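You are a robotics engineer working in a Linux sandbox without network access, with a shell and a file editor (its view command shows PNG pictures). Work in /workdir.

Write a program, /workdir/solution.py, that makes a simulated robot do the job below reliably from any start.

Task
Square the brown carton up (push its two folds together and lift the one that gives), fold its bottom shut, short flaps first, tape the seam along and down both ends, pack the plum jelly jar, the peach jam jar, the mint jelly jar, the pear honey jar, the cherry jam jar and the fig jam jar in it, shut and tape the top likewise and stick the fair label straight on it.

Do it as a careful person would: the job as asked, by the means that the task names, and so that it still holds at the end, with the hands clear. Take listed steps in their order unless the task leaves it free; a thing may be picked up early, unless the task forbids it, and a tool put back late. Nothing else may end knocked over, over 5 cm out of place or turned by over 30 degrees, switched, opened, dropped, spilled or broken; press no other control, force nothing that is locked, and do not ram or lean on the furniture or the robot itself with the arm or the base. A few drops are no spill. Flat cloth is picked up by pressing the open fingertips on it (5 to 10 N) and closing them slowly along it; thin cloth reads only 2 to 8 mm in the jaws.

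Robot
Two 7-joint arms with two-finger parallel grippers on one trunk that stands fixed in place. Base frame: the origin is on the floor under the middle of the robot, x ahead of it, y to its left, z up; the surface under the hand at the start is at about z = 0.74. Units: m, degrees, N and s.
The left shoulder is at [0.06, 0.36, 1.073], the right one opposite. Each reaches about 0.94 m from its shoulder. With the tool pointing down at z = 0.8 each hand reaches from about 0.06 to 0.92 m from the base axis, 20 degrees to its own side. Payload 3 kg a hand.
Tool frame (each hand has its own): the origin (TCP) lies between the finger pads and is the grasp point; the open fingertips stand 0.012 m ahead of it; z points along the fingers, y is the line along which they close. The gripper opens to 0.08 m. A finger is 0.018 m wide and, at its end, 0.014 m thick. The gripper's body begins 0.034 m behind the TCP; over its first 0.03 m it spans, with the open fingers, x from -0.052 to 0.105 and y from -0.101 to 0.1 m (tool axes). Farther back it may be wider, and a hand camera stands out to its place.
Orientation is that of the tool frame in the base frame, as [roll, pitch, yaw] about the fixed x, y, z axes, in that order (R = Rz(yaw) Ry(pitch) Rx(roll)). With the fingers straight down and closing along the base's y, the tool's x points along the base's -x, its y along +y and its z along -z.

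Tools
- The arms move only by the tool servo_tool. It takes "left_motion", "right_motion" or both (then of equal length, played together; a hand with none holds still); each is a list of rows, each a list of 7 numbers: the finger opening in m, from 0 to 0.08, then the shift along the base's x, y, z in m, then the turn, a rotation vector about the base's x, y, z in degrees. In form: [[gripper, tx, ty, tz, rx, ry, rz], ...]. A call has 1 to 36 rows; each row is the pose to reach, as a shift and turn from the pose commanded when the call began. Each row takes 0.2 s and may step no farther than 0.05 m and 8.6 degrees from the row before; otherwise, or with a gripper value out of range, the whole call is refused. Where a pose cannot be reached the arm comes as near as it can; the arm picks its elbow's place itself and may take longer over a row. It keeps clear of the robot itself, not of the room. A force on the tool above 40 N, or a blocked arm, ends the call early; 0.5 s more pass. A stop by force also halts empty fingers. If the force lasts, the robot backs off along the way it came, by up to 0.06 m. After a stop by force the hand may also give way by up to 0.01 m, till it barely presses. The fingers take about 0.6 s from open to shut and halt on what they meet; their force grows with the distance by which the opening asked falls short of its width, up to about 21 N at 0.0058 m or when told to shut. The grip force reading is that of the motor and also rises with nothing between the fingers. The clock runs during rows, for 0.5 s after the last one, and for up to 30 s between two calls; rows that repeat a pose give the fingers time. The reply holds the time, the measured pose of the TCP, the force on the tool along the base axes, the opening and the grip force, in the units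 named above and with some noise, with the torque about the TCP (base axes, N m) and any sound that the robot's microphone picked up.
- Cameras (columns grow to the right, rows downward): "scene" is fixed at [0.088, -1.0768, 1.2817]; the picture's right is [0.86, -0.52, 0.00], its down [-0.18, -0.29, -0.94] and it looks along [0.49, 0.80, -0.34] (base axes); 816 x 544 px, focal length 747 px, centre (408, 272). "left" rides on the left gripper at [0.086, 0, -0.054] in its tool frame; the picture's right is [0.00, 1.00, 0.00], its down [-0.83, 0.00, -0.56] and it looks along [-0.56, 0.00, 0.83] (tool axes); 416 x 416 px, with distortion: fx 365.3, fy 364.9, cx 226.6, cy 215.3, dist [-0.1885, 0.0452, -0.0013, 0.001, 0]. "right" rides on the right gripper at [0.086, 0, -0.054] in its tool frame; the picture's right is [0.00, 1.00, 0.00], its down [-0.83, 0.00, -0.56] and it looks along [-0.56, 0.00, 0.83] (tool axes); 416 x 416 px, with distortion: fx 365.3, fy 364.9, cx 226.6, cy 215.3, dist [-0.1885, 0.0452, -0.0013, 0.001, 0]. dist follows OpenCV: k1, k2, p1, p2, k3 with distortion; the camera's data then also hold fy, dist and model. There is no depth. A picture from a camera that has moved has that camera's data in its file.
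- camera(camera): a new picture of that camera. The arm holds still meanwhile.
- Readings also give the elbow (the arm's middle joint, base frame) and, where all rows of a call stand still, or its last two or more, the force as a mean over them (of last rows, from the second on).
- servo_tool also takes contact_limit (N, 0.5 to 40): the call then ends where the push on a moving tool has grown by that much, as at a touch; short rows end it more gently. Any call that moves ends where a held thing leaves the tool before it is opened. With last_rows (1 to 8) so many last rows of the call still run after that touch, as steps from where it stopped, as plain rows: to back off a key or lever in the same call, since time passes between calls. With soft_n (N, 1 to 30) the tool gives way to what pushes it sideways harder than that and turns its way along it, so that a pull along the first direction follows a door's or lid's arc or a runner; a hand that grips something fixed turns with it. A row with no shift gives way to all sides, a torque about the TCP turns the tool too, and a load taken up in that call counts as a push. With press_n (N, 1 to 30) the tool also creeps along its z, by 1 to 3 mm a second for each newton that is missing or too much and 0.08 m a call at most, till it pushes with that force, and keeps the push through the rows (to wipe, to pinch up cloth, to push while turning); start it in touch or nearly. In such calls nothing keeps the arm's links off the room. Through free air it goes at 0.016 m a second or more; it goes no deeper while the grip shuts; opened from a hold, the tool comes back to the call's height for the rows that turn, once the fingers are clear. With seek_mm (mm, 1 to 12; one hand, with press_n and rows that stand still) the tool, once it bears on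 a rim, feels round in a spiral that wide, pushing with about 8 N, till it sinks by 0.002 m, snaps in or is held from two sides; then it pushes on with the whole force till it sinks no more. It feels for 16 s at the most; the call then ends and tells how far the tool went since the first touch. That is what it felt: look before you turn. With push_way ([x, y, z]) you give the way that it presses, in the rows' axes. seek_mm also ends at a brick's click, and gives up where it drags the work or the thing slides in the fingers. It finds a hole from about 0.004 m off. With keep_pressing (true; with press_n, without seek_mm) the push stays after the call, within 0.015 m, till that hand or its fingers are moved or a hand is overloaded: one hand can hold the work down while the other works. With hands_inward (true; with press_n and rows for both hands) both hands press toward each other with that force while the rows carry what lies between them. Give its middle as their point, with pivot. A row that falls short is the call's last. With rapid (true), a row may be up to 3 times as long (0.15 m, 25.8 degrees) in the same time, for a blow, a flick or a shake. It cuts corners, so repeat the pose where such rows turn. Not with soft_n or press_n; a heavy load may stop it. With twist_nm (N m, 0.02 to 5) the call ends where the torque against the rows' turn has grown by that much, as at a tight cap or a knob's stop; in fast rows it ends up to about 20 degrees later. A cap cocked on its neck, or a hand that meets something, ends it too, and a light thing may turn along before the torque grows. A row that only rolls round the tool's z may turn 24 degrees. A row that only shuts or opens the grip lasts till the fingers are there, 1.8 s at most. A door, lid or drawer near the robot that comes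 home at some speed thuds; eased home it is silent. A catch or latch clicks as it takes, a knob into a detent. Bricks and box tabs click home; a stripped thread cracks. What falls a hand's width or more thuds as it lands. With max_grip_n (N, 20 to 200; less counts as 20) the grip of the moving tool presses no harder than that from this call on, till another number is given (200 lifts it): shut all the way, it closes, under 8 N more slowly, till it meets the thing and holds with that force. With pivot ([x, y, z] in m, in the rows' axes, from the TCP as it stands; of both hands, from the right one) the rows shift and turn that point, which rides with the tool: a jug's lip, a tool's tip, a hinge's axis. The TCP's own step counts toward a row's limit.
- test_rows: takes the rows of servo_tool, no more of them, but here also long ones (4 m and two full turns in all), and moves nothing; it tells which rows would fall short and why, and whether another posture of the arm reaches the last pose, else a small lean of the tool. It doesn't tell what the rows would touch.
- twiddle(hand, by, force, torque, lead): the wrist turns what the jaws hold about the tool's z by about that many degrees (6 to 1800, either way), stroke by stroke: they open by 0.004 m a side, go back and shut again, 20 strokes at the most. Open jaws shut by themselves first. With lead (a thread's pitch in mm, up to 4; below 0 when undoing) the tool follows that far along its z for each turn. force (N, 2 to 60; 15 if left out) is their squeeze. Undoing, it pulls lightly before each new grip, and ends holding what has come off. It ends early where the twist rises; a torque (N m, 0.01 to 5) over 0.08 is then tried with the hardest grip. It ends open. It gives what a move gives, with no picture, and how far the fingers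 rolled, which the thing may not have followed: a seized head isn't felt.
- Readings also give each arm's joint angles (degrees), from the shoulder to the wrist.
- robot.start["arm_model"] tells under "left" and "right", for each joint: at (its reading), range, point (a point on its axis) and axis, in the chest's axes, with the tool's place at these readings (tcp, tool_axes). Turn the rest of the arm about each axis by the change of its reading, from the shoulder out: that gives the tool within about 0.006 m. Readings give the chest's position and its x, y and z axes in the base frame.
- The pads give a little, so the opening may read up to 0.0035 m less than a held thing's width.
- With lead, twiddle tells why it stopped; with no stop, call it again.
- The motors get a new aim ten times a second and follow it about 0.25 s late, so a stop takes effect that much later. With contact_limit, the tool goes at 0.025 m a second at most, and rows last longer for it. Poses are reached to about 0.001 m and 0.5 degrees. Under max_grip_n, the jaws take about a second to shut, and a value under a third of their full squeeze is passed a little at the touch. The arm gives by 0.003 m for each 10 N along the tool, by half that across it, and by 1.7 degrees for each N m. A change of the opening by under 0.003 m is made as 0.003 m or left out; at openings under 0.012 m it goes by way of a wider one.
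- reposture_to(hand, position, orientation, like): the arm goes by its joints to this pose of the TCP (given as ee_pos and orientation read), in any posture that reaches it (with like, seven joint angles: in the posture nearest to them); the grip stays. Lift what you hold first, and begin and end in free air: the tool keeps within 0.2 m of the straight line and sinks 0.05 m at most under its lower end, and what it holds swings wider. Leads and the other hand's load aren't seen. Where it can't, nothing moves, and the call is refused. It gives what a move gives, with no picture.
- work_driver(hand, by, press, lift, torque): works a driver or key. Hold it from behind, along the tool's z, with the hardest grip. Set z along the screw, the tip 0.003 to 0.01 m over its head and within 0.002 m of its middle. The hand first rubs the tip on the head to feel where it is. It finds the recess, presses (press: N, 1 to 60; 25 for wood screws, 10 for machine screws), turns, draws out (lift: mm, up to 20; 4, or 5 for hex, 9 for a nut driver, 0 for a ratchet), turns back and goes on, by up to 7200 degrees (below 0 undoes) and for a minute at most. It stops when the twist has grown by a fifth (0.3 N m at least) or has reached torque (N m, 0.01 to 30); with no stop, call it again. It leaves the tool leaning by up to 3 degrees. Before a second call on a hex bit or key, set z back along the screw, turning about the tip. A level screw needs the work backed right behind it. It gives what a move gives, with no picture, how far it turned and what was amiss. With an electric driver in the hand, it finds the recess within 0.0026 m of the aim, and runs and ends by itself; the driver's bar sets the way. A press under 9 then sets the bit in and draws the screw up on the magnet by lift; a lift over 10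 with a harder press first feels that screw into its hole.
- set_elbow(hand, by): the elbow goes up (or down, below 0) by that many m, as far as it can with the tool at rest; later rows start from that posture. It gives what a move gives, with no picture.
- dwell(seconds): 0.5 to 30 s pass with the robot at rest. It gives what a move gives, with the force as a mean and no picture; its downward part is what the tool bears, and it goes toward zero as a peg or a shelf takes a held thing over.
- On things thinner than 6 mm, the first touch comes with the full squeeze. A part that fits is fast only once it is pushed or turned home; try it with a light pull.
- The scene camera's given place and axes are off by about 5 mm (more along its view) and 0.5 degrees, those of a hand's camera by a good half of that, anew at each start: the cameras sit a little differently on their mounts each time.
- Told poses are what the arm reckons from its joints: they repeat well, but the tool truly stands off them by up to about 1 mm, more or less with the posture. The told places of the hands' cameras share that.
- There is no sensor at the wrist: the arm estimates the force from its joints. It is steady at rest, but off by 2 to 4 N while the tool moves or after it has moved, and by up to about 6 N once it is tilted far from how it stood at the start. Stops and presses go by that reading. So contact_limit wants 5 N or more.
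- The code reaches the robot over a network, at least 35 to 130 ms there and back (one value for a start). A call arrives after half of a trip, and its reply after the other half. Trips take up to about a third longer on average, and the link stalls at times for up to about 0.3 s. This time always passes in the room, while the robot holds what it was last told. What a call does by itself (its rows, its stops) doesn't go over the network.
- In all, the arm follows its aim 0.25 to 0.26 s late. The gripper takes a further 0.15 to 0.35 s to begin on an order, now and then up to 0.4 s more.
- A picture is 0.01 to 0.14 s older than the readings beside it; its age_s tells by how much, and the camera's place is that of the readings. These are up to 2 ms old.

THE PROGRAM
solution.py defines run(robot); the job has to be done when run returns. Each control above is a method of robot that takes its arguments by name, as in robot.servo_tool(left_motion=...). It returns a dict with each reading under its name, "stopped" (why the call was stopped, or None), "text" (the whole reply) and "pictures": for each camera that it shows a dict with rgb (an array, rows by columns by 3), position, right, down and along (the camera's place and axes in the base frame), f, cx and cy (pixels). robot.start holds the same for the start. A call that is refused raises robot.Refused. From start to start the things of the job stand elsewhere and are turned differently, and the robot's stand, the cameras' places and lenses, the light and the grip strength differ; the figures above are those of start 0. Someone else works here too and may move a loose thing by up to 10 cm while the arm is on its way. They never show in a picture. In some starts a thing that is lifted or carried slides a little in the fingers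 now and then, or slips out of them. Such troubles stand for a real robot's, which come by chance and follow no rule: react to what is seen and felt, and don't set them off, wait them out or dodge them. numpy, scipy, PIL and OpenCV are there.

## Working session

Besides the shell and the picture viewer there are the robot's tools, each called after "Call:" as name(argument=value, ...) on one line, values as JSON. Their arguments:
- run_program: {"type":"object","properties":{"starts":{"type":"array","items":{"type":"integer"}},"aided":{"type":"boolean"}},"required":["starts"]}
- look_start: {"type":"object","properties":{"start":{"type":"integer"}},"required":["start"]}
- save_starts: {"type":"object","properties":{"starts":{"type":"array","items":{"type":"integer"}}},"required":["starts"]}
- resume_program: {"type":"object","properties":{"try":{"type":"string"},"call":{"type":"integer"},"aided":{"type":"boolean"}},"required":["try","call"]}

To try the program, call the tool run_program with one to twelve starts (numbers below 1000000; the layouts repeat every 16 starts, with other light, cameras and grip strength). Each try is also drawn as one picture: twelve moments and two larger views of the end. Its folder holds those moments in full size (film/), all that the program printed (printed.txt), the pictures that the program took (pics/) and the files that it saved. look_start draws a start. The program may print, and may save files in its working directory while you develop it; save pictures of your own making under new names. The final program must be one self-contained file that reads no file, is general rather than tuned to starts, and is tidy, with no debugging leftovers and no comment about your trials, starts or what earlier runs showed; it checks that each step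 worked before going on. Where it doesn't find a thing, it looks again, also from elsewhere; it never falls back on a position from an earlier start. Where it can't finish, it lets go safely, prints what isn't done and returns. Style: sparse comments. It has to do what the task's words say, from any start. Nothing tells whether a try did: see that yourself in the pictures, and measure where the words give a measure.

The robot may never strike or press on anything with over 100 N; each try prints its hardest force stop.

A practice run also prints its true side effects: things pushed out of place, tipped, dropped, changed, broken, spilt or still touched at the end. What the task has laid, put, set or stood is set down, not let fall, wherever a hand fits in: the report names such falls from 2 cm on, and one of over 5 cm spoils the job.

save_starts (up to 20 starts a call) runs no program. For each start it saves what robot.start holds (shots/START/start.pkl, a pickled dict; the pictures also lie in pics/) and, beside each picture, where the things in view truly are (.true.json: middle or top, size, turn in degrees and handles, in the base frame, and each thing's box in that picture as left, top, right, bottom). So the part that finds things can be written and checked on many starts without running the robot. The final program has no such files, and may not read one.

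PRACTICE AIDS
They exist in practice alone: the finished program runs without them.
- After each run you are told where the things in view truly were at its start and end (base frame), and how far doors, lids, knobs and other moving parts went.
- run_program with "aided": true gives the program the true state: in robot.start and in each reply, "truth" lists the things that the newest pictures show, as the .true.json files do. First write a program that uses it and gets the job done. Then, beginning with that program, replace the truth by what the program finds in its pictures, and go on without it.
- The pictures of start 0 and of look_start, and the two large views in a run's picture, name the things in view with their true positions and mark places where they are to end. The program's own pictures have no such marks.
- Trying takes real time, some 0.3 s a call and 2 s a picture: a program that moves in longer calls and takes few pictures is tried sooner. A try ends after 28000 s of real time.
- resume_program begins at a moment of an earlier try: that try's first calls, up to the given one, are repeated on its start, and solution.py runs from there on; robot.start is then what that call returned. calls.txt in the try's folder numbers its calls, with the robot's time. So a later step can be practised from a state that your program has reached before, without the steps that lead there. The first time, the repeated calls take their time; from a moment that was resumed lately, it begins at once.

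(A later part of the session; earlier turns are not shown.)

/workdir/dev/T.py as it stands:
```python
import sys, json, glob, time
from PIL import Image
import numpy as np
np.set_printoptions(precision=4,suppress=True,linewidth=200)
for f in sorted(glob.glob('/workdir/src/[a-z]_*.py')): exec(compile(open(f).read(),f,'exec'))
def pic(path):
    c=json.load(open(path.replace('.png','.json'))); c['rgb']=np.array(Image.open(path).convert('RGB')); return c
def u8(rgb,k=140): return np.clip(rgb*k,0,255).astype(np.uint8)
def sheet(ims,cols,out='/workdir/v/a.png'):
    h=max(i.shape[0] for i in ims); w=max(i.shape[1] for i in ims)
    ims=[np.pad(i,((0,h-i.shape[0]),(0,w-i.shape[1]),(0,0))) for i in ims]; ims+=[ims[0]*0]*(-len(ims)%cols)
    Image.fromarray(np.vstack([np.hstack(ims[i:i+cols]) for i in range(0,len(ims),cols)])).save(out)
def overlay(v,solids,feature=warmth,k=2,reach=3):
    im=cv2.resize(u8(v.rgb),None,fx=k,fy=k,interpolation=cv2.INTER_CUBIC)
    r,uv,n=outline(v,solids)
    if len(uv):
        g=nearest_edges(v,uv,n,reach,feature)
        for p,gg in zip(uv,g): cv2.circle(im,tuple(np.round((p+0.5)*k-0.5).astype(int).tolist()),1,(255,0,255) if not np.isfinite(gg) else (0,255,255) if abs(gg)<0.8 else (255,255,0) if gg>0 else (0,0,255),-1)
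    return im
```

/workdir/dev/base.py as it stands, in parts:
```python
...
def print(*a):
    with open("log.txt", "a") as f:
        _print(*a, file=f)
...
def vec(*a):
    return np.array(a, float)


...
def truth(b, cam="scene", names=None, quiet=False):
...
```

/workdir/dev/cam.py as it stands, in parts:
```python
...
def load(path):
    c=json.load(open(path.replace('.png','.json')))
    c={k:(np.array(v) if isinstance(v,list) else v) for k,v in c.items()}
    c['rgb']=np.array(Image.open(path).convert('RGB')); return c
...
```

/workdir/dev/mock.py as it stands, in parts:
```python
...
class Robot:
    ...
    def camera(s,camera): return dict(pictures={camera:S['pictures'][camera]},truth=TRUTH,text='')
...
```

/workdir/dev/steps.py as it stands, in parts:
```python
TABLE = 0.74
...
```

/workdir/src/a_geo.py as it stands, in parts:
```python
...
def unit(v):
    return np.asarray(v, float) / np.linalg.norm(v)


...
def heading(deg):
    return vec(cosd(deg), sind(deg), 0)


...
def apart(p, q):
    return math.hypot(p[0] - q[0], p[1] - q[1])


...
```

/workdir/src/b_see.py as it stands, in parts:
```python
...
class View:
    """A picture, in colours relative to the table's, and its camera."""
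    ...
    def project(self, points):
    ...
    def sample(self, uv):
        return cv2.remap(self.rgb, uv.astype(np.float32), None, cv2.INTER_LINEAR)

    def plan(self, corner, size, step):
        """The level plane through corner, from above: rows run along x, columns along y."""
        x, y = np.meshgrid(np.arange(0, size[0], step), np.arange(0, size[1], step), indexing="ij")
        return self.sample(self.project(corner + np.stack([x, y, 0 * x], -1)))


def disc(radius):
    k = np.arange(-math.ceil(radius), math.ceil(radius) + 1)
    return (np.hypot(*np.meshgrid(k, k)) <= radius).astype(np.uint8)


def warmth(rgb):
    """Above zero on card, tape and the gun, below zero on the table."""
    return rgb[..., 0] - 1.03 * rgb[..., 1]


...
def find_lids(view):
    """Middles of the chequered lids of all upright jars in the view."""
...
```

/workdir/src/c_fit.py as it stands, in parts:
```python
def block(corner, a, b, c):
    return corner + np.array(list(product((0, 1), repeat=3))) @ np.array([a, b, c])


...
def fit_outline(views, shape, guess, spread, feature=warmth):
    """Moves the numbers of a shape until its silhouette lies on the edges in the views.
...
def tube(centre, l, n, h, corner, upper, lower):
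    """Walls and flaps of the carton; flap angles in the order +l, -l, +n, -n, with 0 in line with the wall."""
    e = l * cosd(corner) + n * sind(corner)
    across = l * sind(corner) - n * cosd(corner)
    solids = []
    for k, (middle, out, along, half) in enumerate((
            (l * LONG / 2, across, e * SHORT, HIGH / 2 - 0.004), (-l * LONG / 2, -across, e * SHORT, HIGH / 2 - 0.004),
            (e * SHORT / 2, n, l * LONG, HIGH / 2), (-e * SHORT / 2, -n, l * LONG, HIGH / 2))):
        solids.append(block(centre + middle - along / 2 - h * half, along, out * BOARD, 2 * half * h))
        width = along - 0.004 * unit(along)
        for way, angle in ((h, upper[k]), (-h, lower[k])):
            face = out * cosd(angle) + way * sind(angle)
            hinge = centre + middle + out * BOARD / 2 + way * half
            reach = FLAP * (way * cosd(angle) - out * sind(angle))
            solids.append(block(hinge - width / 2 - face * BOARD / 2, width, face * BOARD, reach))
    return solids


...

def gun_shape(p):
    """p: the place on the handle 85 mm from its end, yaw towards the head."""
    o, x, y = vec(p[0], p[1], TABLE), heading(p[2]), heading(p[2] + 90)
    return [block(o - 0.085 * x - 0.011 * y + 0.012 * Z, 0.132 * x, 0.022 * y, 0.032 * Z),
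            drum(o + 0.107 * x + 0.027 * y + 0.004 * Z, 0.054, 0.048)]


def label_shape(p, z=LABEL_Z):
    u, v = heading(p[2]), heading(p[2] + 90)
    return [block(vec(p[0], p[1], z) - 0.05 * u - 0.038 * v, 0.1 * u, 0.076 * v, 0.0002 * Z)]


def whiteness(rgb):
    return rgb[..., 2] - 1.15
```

View /workdir/v/a.png

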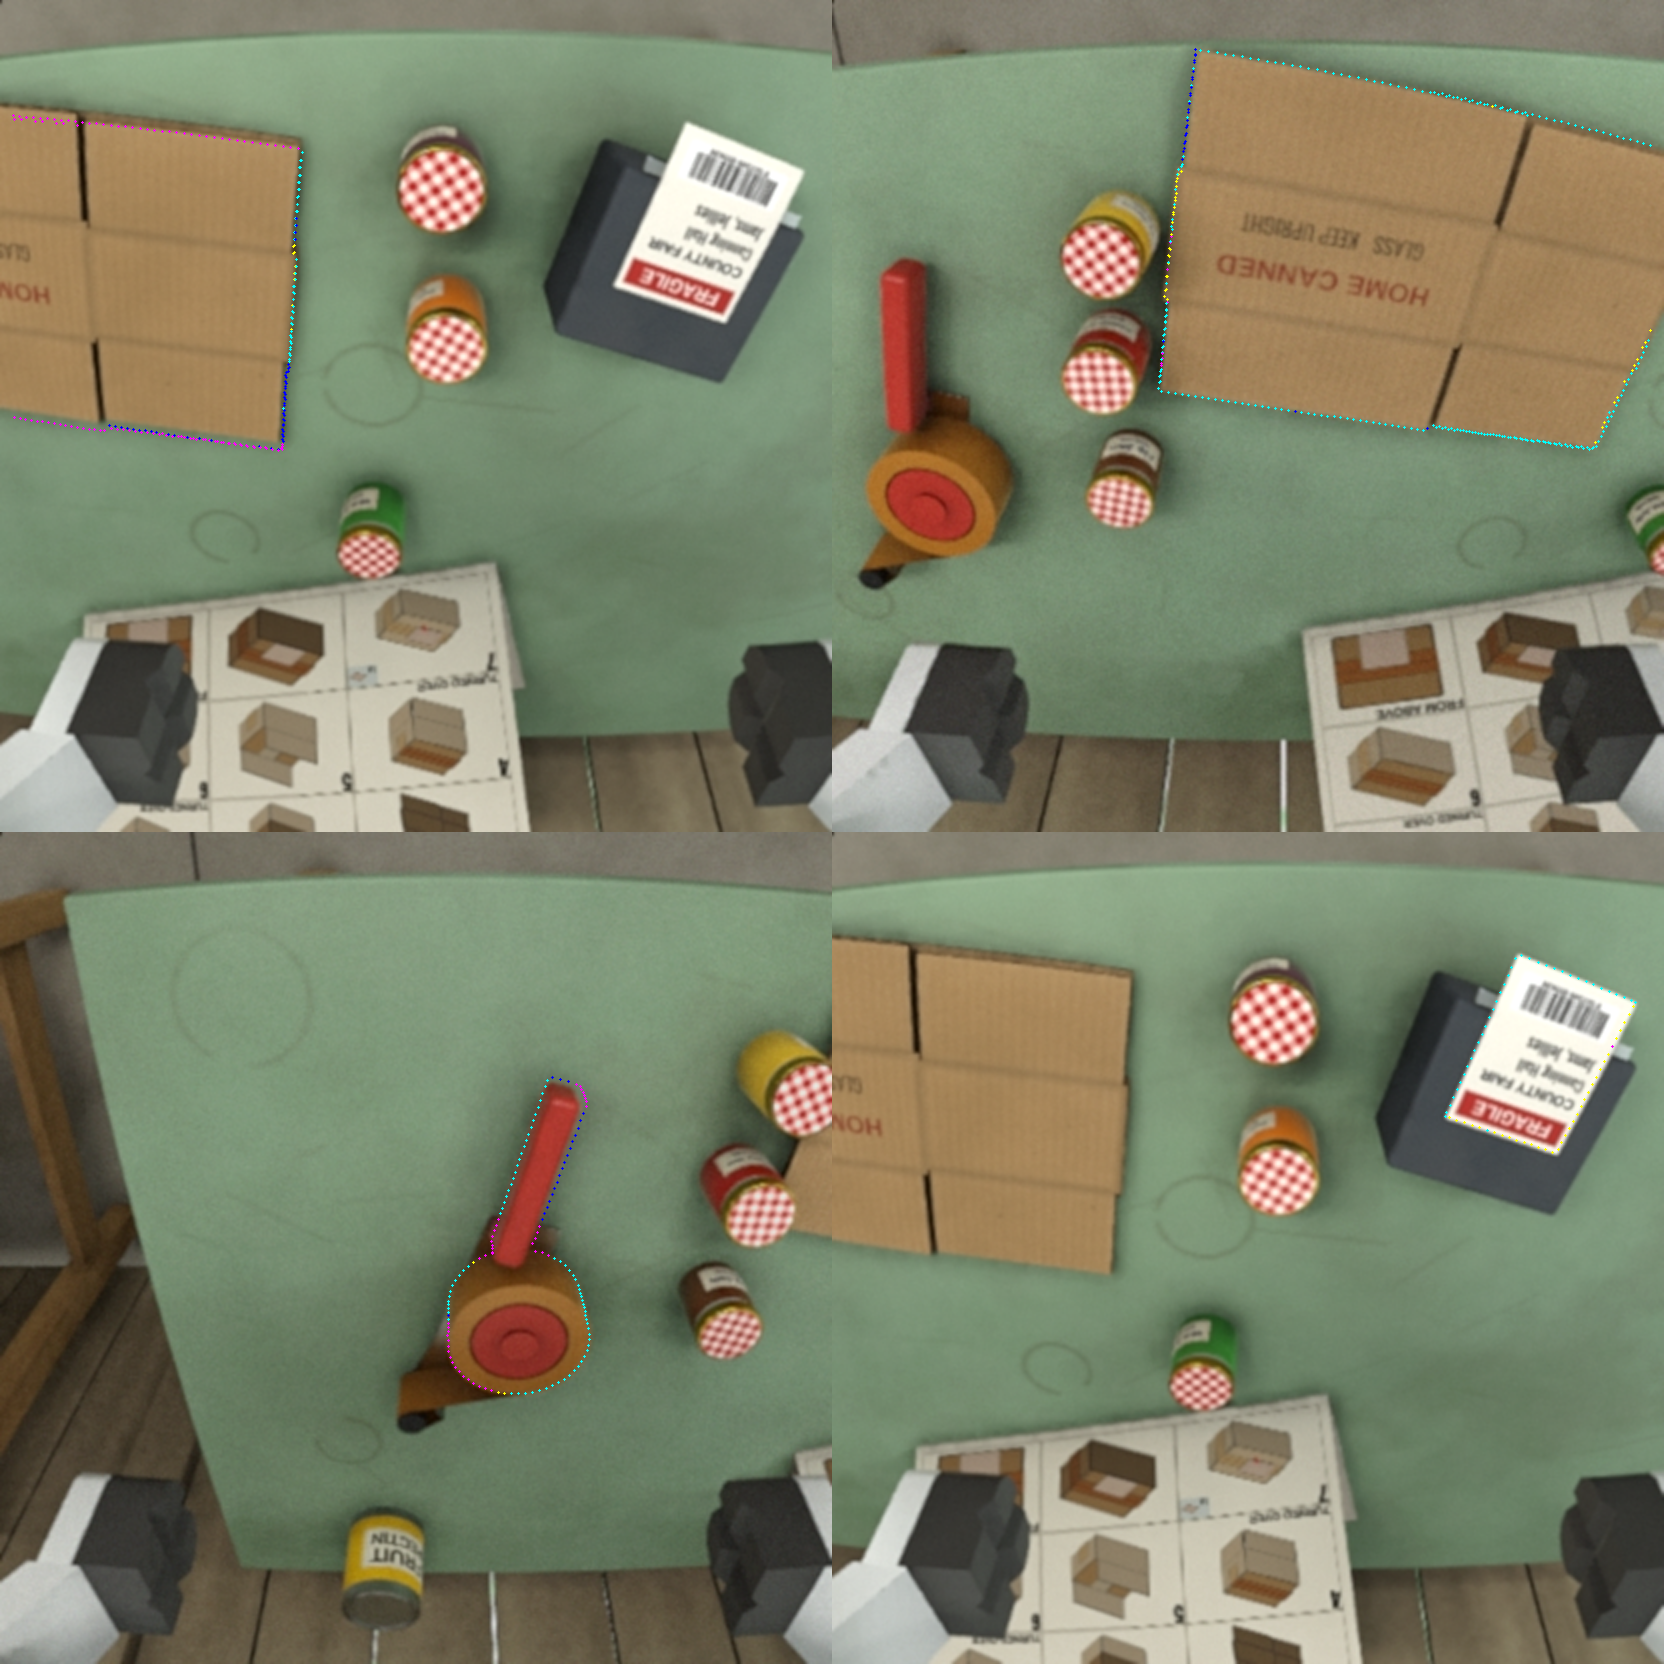

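```bash
cd /workdir && for r in 017 024 025 026 040 048 050; do echo "#### $r"; sed -n '/^def run/,$p' runs/${r}_start0/solution.py; done; grep -E "^(o|a|held|press|    tr|    ALL|    TR)" runs/025_start0/log.txt | cut -c1-170 | tail -22
```

```text
#### 017
def run(robot):
    b = Bot(robot)
    c=[0.701, -0.013]; RR=lean_out(-1,12)
    b.last=robot.dwell(seconds=8); tr(b); a0=69
    for a1,hold in ((120,15),(140,0.5),(140,5)):
        b.go('right', *[at(wall_tip(c, k), RR) for k in np.arange(a0,a1+1,10)],at(wall_tip(c, a1), RR)); show(b,'top'); tr(b)
        b.last=robot.dwell(seconds=hold)
        b.go('right', *[at(wall_tip(c, k), RR) for k in np.arange(a1,64,-10)]); T=trs(b)
    b.last=robot.dwell(seconds=10); trs(b)
#### 024
def run(robot):
    b = Bot(robot); b.grip['left']=0
    B = Box((0.672,-0.08), -17, 0.905)
    P1=pinch(B.P(0,0.074,0),Z,B.n,2)
    b.go('right',(vec(0.55,-0.45,1.08),DOWN))
    b.go('left',(P1[0]+0.03*Z,P1[1]),step=0.02,deg=5); b.go('left',P1,step=0.008); show(b,'down',['left']); trs(b)
    b.go('left',(None,None,0.05)); b.go('left',(b.cmd['left'][0]+0.08*Z,))
    B = box_from(b,0.905); print(B.c,B.yaw)
    fold_short(b,B,136,8)
    fold_long(b,B)
    b.last=robot.dwell(seconds=1); tr(b)
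#### 025
def run(robot):
    b = Bot(robot)
    for k in range(7):
        ok=both(b,*[[(b.cmd[h][0]-0.004*Z,)] for h in HANDS]); show(b,'k%d'%k); tr(b)
        if not ok or max(np.linalg.norm(b.force(h)) for h in HANDS)>22: break
    allflaps(b)
    b.last=robot.dwell(seconds=4); show(b,'held'); tr(b)
    both(b,*[[(b.cmd[h][0]+0.13*Z,)] for h in HANDS],step=0.02); allflaps(b)
    b.last=robot.dwell(seconds=1); tr(b)
#### 026
def run(robot):
    b = Bot(robot)
    B = Box((0.6627,-0.0782), -16.2, 0.905)
    def run(f, **kw): return both(b, f('left'), f('right'), **kw)
    fold_long(b,B)
    for a in (91,94,97,100):
        run(lambda h:[long_pose(B,h,a)]); show(b,'a%d'%a); tr(b)
        if max(np.linalg.norm(b.force(h)) for h in HANDS)>16: break
    b.last=robot.dwell(seconds=8); show(b,'held'); tr(b)
    run(lambda h:[long_pose(B,h,k) for k in (80,70,60,50)]+[up(long_pose(B,h,50,0.01),0.08)]); allflaps(b)
    b.last=robot.dwell(seconds=1); tr(b)
#### 040
def run(robot):
    b = Bot(robot); b.grip['right']=0
    B = Box((0.662,-0.0785), -16.2, 0.905); TOP=0.0018; END=0.1088; r=0.012
    b.cmd['left']=beside(B,0.0,TOP-0.007)[:2]
    b.go('right',roller(B,-0.106,TOP+r+0.005,22),roller(B,-END-r-0.008,TOP+r+0.002,45),roller(B,-END-r-0.008,-0.008,76),step=0.008,deg=5); showt(b,'clear'); show(b,'q',['right'])
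    b.go('right',roller(B,-END-r+0.004,-0.008,76),step=0.004); showt(b,'in')
    b.go('right',roller(B,-END-r+0.007,-0.045,76),step=0.004); showt(b,'down'); show(b,'q',['right']); tr(b)
    for be in (60,50,44,38):
        b.go('right',roller(B,-END-r+0.001,-0.045,be),deg=3); showt(b,'tilt%d'%be)
        if 'snap' in b.last['text']: break
    b.go('right',roller(B,-END-r-0.03,-0.045,be),step=0.01); showt(b,'off')
    b.go('right',roller(B,-END-r-0.03,0.05,30),(vec(0.5,-0.40,1.1),),step=0.03); showt(b,'away')
    b.go('left',up(beside(B,0.0,TOP),0.05),up(beside(B,0.0,TOP),0.15))
    b.go('left',(vec(0.49,0.0,1.0),DOWN)); b.look('left')
    b.go('left',(vec(0.55,0.25,1.1),DOWN))
    put_gun(b)
    b.go('right',(vec(0.6,-0.35,1.05),DOWN,0.08)); allflaps(b)
    b.last=robot.dwell(seconds=0.5)
#### 048
def run(robot):
    b = Bot(robot)
    B=Box((0.686,-0.089), -10.0, 0.833)
    b.go('left',(vec(0.68,0.1,0.96),),step=0.05)
    for jar,l,n,cam in (((0.681,0.52),0,0.038,90),((0.601,0.52),-0.056,-0.028,132)):
        pack(b,B,'left',jar,l,n,cam)
    b.go('left',(vec(0.6,0.35,1.05),DOWN),step=0.05)
    for jar,l,n,cam in (((0.746,-0.72),-0.056,0.028,228),((0.67,-0.72),0.056,0.028,132),((0.596,-0.72),0.056,-0.028,228)):
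        pack(b,B,'right',jar,l,n,cam)
    b.go('right',(B.P(0.04,0,0.27),turn(Z,-10)@DOWN,0.08)); allflaps(b)
    robot.dwell(seconds=0.5)
#### 050
def run(robot):
    b = Bot(robot)
    B=Box((0.686,-0.0895), -10.0, 0.833)
    close_top(b,B)
    robot.dwell(seconds=0.5)
    tr 209/50 ([0.637, -0.147, 0.859], -18.0, 90) bbf:-1 fbf:-1 lbf:126 ltf:1 lw:87 rbf:124 rtf:-0 rw:87
    tr 209/51 ([0.637, -0.147, 0.859], -18.0, 90) bbf:-1 fbf:-1 lbf:133 ltf:1 lw:87 rbf:132 rtf:-0 rw:87
    tr 210/53 ([0.637, -0.147, 0.859], -18.0, 90) bbf:-1 fbf:-1 lbf:139 ltf:1 lw:87 rbf:139 rtf:-0 rw:87
    tr 211/55 ([0.637, -0.147, 0.859], -18.0, 90) bbf:-1 fbf:-1 lbf:145 ltf:1 lw:87 rbf:144 rtf:-0 rw:87
    tr 212/56 ([0.637, -0.147, 0.859], -18.0, 90) bbf:-1 fbf:-1 lbf:149 ltf:1 lw:87 rbf:148 rtf:-0 rw:87
    tr 213/58 ([0.637, -0.147, 0.859], -18.0, 90) bbf:-1 fbf:-1 lbf:153 ltf:1 lw:87 rbf:151 rtf:-0 rw:87
    tr 214/60 ([0.637, -0.147, 0.859], -18.0, 90) bbf:-1 fbf:-1 lbf:155 ltf:1 lw:87 rbf:154 rtf:-0 rw:87
    ALL ([0.637, -0.147, 0.859], -18.0, 90) bbf:-1.4 btf:0.7 bw:92.7 fbf:-1.4 ftf:0.5 lbf:155.7 ltf:0.9 lw:87.3 rbf:154.5 rtf:-0.2 rw:87.3
held l [0.5413, -0.0392, 0.8662] [171.7, 9.4, 71.8] F [1.4, 0.5, 3.6] op 0.08 0.4 q [25, 27, 14, 119, -1, 24, -70]
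held r [0.784, -0.1166, 0.8678] [172.0, 9.7, -108.8] F [-2.1, 0.3, 2.4] op 0.08 0.7 q [11, 54, 8, 65, 6, 62, -59]
    tr 218/71 ([0.637, -0.148, 0.859], -18.0, 90) bbf:-1 bw:93 fbf:-1 ftf:1 lbf:156 ltf:1 lw:87 rbf:155 rtf:-0 rw:87
    ALL ([0.642, -0.15, 0.859], -16.0, 90) bbf:-1.4 bw:90.4 fbf:-1.4 lbf:93.4 ltf:0.9 lw:89.6 rbf:92.4 rw:89.6
    tr 223/78 ([0.642, -0.15, 0.859], -16.0, 90) bbf:-1 bw:90 fbf:-1 lbf:93 lw:90 rbf:92 rw:90
```

```bash
cd /workdir && for r in 026 043 044 046 048 050; do echo "## $r"; grep -E " q \[" runs/${r}_start0/log.txt | awk '{tag=$1" "$2; sub(/.* q /,""); print tag,$0}' | awk 'NR<=2 || NR%9==0' | head -8; done; grep -E "^q |^ready|^near|^in|^up|^over|^press|^top|^clear|^down|rip|snap" runs/051_start0/log.txt | cut -c1-165 | head -40
```

```text
## 026
long l [11, 35, 16, 87, 18, 57, -92]
long r [-1, 13, 16, 122, 30, 37, -82]
a45 l [15, 38, 17, 85, 16, 54, -87]
a91 r [5, 24, 16, 115, 29, 30, -78]
## 043
near l [2, 60, 15, 78, 70, 78, -135]
near r [-25, 40, 28, 119, 92, 60, -158]
roll120 l [3, 53, 14, 84, 80, 81, -16]
down r [-23, 54, 26, 104, 80, 62, 28]
## 044
rep l [-7, 38, 40, 79, -15, 68, -69]
rep r [-16, 12, 26, 111, 5, 55, -74]
a-90 l [-2, 52, 35, 84, -22, 50, -65]
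a-60 r [2, 85, 76, 27, -75, 88, 38]
## 046
short l [-1, 31, 43, 106, -15, 45, -53]
short r [3, 48, 21, 69, -7, 57, -61]
a-110 l [3, 36, 37, 119, -23, 27, -45]
## 048
jar l [-29, 40, 15, 105, -16, 37, -5]
over l [9, 52, 38, 67, -31, 71, -54]
down l [16, 58, 33, 77, -34, 55, -2]
in r [30, 52, -10, 75, 10, 53, 76]
## 050
beside l [-2, 34, 38, 116, -12, 31, -60]
beside r [5, 57, 11, 67, 4, 46, -73]
far l [3, 46, 34, 88, -13, 48, -64]
a10 r [-5, 27, 21, 114, 23, 34, -86]
a10 l [-3, 49, 38, 85, -6, 47, -73]
pressed l [0.6126, -0.0767, 0.8487] [-180.0, 12.1, 170.0] F [0.2, 3.2, 12.0] op 0.0361 0.0 q [34, 39, 6, 99, -18, 33, 42]
grip dp [-1.  -0.1  0.4] dR [-0.  -0.   0.1] F [0.5, -0.7, -0.5] T [0.1, -0.09, -0.05] op 0.0221 20.9 (array([-0.0357,  0.0172,  0.0051]), -8.0, 0)
ready dp [-0.3 -0.1 -0.1] dR [ 0.2  0.1 -0.1] F [-0.1, -3.4, -3.6] T [0.1, -0.01, -0.1] op 0.0221 21.0 (array([-0.0362,  0.0173,  0.0045]), -11.0, 90)
q r [0.8139, -0.1081, 1.1009] [137.8, -69.1, 120.1] F [-0.1, -3.4, -3.6] op 0.0221 21.0 q [-5, 37, 19, 80, 75, 57, 55]
near dp [-0.1  0.3 -0.3] dR [ 0.3  0.  -0.1] F [1.1, -3.0, -3.0] T [0.06, 0.07, 0.18] op 0.0221 21.1 (array([-0.0359,  0.0169,  0.0047]), -11.0, 90)
in2 dp [-0.1 -0.6 -0.6] dR [-0.1 -0.1 -0. ] F [2.7, -3.4, -2.9] T [0.05, -0.07, 0.05] op 0.0221 20.8 (array([-0.0359,  0.0177,  0.0048]), -12.0, 89)
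in5 dp [ 0.9 -0.6  0.6] dR [-0.3 -0.7  0.1] F [5.3, -3.8, -4.1] T [0.18, -0.38, 0.25] op 0.0221 20.9 (array([-0.0361,  0.0172,  0.0052]), -13.0, 89)
   TEXT heard: rip
in8 dp [ 0.8 -0.5  0.5] dR [-0.3 -0.9  0. ] F [5.8, -2.7, -3.1] T [0.04, -0.47, 0.27] op 0.0223 20.4 (array([-0.0354,  0.0174,  0.0044]), -12.0, 89)
   TEXT heard: rip
up dp [ 0.3 -1.1  0.1] dR [-0.4 -0.9  0.2] F [4.9, -2.9, -5.9] T [0.38, -0.85, 0.22] op 0.0225 20.9 (array([-0.0356,  0.018 ,  0.0047]), -12.0, 89)
over dp [-0.6  0.1  0.2] dR [-0.2  0.   0.2] F [0.0, -2.3, -2.8] T [0.16, 0.02, -0.03] op 0.0221 21.2 (array([-0.0369,  0.017 ,  0.0052]), -18.0, 89)
   TEXT heard: rip
press dp [-0.2 -0.3  5.5] dR [-0.1  0.1  0.2] F [0.8, -2.2, 7.4] T [0.21, 0.14, -0.06] op 0.0221 21.3 (array([-0.0364,  0.0178,  0.0045]), -17.0, 89)
   TEXT heard: rip
top dp [ 0.1 -0.6  5.6] dR [ 0.3 -0.1 -0.1] F [3.7, -1.6, 8.9] T [0.36, 0.17, 0.1] op 0.0221 21.3 (array([-0.0365,  0.0176,  0.0048]), -80.0, 90)
   TEXT heard: rip, rip, rip, rip
top dp [ 0.2 -0.3  4.1] dR [-0.  -1.2 -0.3] F [3.8, -3.3, 6.6] T [-0.02, -0.39, 0.2] op 0.0221 20.8 (array([-0.0358,  0.0176,  0.0049]), -11.0, 90)
clear dp [-0.4 -0.2 -0.2] dR [ 0.1 -0.  -0.4] F [0.5, -1.9, -1.6] T [-0.1, 0.18, 0.08] op 0.0221 20.7 (array([-0.0364,  0.0172,  0.0045]), -11.0, 90)
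q r [0.4003, -0.0353, 0.9001] [93.8, -13.5, 153.2] F [0.5, -1.9, -1.6] op 0.0221 20.7 q [0, 13, 29, 159, 143, 75, -76]
in-2 dp [-0.8  0.3 -0.3] dR [ 0.1  0.2 -0.3] F [-0.5, -1.9, -3.1] T [0.05, 0.22, 0.1] op 0.0221 21.4 (array([-0.0365,  0.0175,  0.0052]), -11.0, 90)
   TEXT heard: rip
in1 dp [-2.8  0.5 -0.2] dR [ 0.1  0.6 -0.1] F [-4.5, -1.9, -2.5] T [0.01, 0.45, 0.04] op 0.0221 20.8 (array([-0.0366,  0.0167,  0.0054]), -11.0, 90)
   TEXT heard: rip, snap, rip
down dp [-2.6  0.3 -0.3] dR [ 0.2  0.7 -0.3] F [-3.4, -1.9, -2.2] T [-0.02, 0.43, 0.15] op 0.0227 21.0 (array([-0.0368,  0.0159,  0.0053]), -11.0, 90)
   TEXT heard: snap
up dp [-0.7 -0.6  0.4] dR [ 0.   0.  -0.1] F [0.2, -2.5, -4.4] T [0.26, 0.06, -0.04] op 0.0221 21.1 (array([-0.0366,  0.0172,  0.0049]), -11.0, 90)
over dp [-0.3  0.2 -0.2] dR [-0.2 -0.1  0. ] F [0.7, 0.3, -5.2] T [0.16, 0.26, -0.18] op 0.0221 20.5 (array([-0.0362,  0.0169,  0.005 ]), -7.0, 1)
down dp [-0.   0.5  0.1] dR [-0.2 -0.1  0. ] F [-0.2, -0.5, -2.4] T [0.16, 0.2, -0.04] op 0.0221 21.2 (array([-0.0358,  0.0165,  0.0052]), -7.0, 1)
```

```bash
cd /workdir && python - <<'E'
import re
s=open('src/c_fit.py').read()
s=s.replace("width = along - 0.004 * unit(along)","width = along - 0.007 * unit(along)")
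s=s.replace("return [block(o - 0.085 * x - 0.011 * y + 0.012 * Z, 0.132 * x, 0.022 * y, 0.032 * Z),","return [block(o - 0.084 * x - 0.011 * y + 0.017 * Z, 0.131 * x, 0.022 * y, 0.024 * Z),")
s=s.replace('''def gun_shape(p):''','''def standing_shape(p, upright):
    """p: middle, yaw along the seam, corner angle, angles of the four upper flaps."""
    centre = vec(p[0], p[1], rim_height(upright) - HIGH / 2)
    return tube(centre, heading(p[2]), heading(p[2] + 90), Z, p[3], p[4:], np.full(4, 90 * upright))


def rim_height(upright):
    return TABLE + HIGH + (BOARD / 2 if upright else FLAP)


def gun_shape(p):''')
s+='''

def feeder_shape(p):
    u, v = heading(p[2]), heading(p[2] + 90)
    return [block(vec(p[0], p[1], TABLE) - 0.05 * u - 0.06 * v, 0.142 * u, 0.12 * v, 0.075 * Z)]


def room(point, solids):
    """Level distance from the point to the nearest solid."""
    hulls = [cv2.convexHull(solid[:, :2].astype(np.float32)) for solid in solids]
    return min([-cv2.pointPolygonTest(hull, (point[0], point[1]), True) for hull in hulls], default=1.0)


def patches(views, z, test, close=0, trim=0):
    """Connected patches on the level z above the table top that pass the colour test in any view, as points."""
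    step, corner = 0.002, vec(0.53, -0.8, z)
    mask = np.any([test(view.plan(corner, (0.55, 1.4), step)) for view in views], 0).astype(np.uint8)
    mask = cv2.morphologyEx(mask, cv2.MORPH_CLOSE, disc(close / step))
    mask = cv2.morphologyEx(mask, cv2.MORPH_OPEN, disc(trim / step))
    count, names = cv2.connectedComponents(mask)
    return [corner[:2] + step * np.argwhere(names == name) for name in range(1, count)]


def bounds(points):
    """Middle, long side, short side and yaw of the long side of the smallest rectangle round the points."""
    middle, (a, b), yaw = cv2.minAreaRect(points.astype(np.float32))
    return vec(*middle), max(a, b), min(a, b), yaw if a > b else yaw + 90


def nearest_turn(yaw, to, period):
    return to + (yaw - to + period / 2) % period - period / 2


def is_red(rgb):
    return (rgb[..., 0] > 0.6) & (rgb[..., 0] > 2.2 * rgb[..., 1]) & (rgb[..., 2] > 0.65 * rgb[..., 1])


def is_card(rgb):
    r, g, b = np.moveaxis(rgb, -1, 0)
    return (r > 1.12 * g) & (r < 1.5 * g) & (b < 0.82 * g) & (b > 0.45 * g)


def best_fit(views, shape, guesses, spread, least, feature=warmth):
    fits = [fit_outline(views, shape, guess, spread, feature) for guess in guesses]
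    numbers, share, _ = max(fits, key=lambda fit: fit[1], default=(None, 0, None))
    return numbers if share >= least else None


def find_gun(view):
    hubs = [p.mean(0) for p in patches([view], TABLE + 0.055, is_red, 0.004, 0.024)]
    bars = [bounds(p) for p in patches([view], TABLE + 0.04, is_red, 0.004, 0.007)]
    guesses = []
    for hub, (middle, long, short, _) in product(hubs, bars):
        if long > 0.08 and short < 0.05 and 0.09 < apart(hub, middle) < 0.16:
            yaw = math.degrees(math.atan2(*(hub - middle)[::-1])) - 12
            guesses.append([*(hub - 0.11 * heading(yaw + 14)[:2]), yaw])
    return best_fit([view], gun_shape, guesses, (0.02, 0.02, 8), 0.4)


def find_label(view, z=LABEL_Z):
    guesses = []
    for patch in patches([view], z, lambda rgb: whiteness(rgb) > 0, 0.012, 0.012):
        middle, long, short, yaw = bounds(patch)
        if abs(long - 0.1) < 0.02 and abs(short - 0.076) < 0.015:
            ends = vec(*middle, z) + np.outer((0.038, -0.038), heading(yaw))
            bars = view.sample(view.project(ends[:, None] + np.outer(np.linspace(-0.03, 0.03, 20), heading(yaw + 90))))
            guesses.append([*middle, nearest_turn(yaw + 180 * warmth(bars).mean(1).argmax(), 0, 360)])
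    return best_fit([view], lambda p: label_shape(p, z), guesses, (0.01, 0.01, 5), 0.6, whiteness)


def find_flat_carton(views):
    guesses = []
    for patch in patches(views, TABLE + 0.008, is_card, 0.01, 0.03):
        middle, long, short, yaw = bounds(patch)
        if long > 0.28 and short > 0.18:
            yaw = nearest_turn(yaw, -90, 180)
            guesses.append([*(middle - SHORT / 2 * heading(yaw)[:2]), yaw, 2])
    return best_fit(views, lying_shape, guesses, (0.02, 0.02, 8, 0.3), 0.5)


def jam_colour(view, lid):
    """Mean of the most colourful places on the side of the jar that faces the camera."""
    facing = math.degrees(math.atan2(*(view.eye - lid)[1::-1]))
    side = np.array([[lid + 0.026 * heading(facing + a) - down * Z for a in range(-50, 51, 10)]
                     for down in np.linspace(0.022, 0.058, 10)])
    rgb = view.sample(view.project(side)).reshape(-1, 3)
    tint = rgb / rgb.sum(1, keepdims=True).clip(0.01)
    return tint[np.argsort(np.ptp(tint, axis=1))[-35:]].mean(0)
'''
open('src/c_fit.py','w').write(s)
E
cat > /tmp/t.py <<'E'
exec(open('/workdir/dev/T.py').read())
cols={}
for s in range(10):
    T=json.load(open(f'/workdir/runs/014_start{s}/truth.json'))
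    F=sorted(glob.glob(f'/workdir/runs/014_start{s}/pics/00[2-6]*[th].png')); V=[View(pic(f)) for f in F]
    t=time.time()
    print(s,'flat',find_flat_carton(V[:2]),'gun',[find_gun(v) for v in V],'lab',[find_label(v) for v in V],T['fair label']['yaw']+90,round(time.time()-t,2))
    for v in V:
        for l in find_lids(v):
            k=min((k for k in T if 'jar' in k),key=lambda k:apart(T[k]['centre'],l)); cols.setdefault(k,[]).append(jam_colour(v,l))
for k,c in cols.items(): print(k,np.median(c,0).round(2),np.std(c,0).round(3),len(c))
E
python /tmp/t.py
```

```text
0 flat [  0.7166   0.0025 -92.6293   1.8922] gun [None, array([ 0.656 , -0.521 , -7.7087]), None, array([ 0.6565, -0.5236, -6.9583])] lab [array([ 0.887 ,  0.2765, 23.7984]), None, array([ 0.8875,  0.2748, 23.6188]), None] 24.0 0.48
1 flat [   0.7172   -0.0502 -100.0501    1.9483] gun [None, array([  0.763 ,  -0.5015, -15.0801]), None, array([  0.7635,  -0.5016, -14.3076])] lab [array([  0.6449,   0.315 , -17.5048]), None, array([  0.6429,   0.314 , -17.5415]), None] -17.0 0.44
2 flat [  0.6843  -0.0305 -80.2658   1.7119] gun [None, array([ 0.7494, -0.5026,  3.7729]), None, array([ 0.7479, -0.5049,  4.3656])] lab [array([ 0.6964,  0.2713, 21.2456]), None, array([ 0.698 ,  0.2712, 20.8613]), None] 21.0 0.42
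3 flat [   0.7376   -0.0226 -103.3022    1.9161] gun [None, array([ 0.7457, -0.5089, -9.7341]), None] lab [array([ 0.77 ,  0.296, 28.166]), None, array([ 0.772 ,  0.2973, 28.23  ])] 28.0 0.35
4 flat [  0.7506  -0.0462 -81.9785   2.1396] gun [None, array([ 0.6853, -0.5151, -0.1522]), None, array([ 0.6878, -0.5127,  0.5285])] lab [array([ 0.7676,  0.2781, 19.2413]), None, array([ 0.768 ,  0.2791, 19.1458]), None] 19.0 0.43
5 flat [  0.683   -0.0843 -64.2101   1.8064] gun [None, array([ 0.7687, -0.5064, -2.4587]), None, array([ 0.7686, -0.506 , -1.6939])] lab [array([  0.8821,   0.2913, -21.1246]), None, array([  0.8827,   0.286 , -21.112 ]), None] -21.0 0.41
6 flat [   0.7359   -0.0134 -110.0995    1.9861] gun [None, array([ 0.7556, -0.5231, -3.8248]), None, array([ 0.754 , -0.5222, -3.09  ])] lab [array([ 0.7937,  0.2886, 18.4619]), None, array([ 0.7959,  0.2907, 18.189 ]), None] 18.0 0.43
7 flat [  0.7237  -0.0355 -89.9687   2.2553] gun [None, array([ 0.7763, -0.5437, 15.7361]), None, array([ 0.7789, -0.5414, 16.5942])] lab [array([ 0.8038,  0.29  , 23.5121]), None, array([ 0.8039,  0.2913, 23.6084]), None] 24.0 0.42
8 flat [  0.7098  -0.0716 -79.0692   1.833 ] gun [None, array([  0.6765,  -0.5207, -16.801 ]), None, array([  0.6777,  -0.5246, -15.7673])] lab [array([ 0.7619,  0.2649, 19.5538]), None, array([ 0.7596,  0.2652, 19.4109]), None] 20.0 0.42
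9 flat [  0.7527  -0.0289 -90.0669   2.1123] gun [None, array([ 0.7032, -0.4948, -0.269 ]), None, array([ 0.7033, -0.4912,  0.6197])] lab [array([0.7788, 0.2668, 0.0601]), None, array([ 0.7791,  0.2676, -0.2493]), None] 0.0 0.44
plum jelly jar [0.39 0.31 0.3 ] [0.021 0.03  0.01 ] 13
peach jam jar [0.57 0.32 0.11] [0.017 0.003 0.015] 18
mint jelly jar [0.26 0.53 0.21] [0.017 0.024 0.009] 20
pear honey jar [0.45 0.39 0.15] [0.019 0.009 0.028] 14
fig jam jar [0.49 0.33 0.18] [0.026 0.007 0.02 ] 19
cherry jam jar [0.62 0.22 0.16] [0.035 0.02  0.016] 16
```

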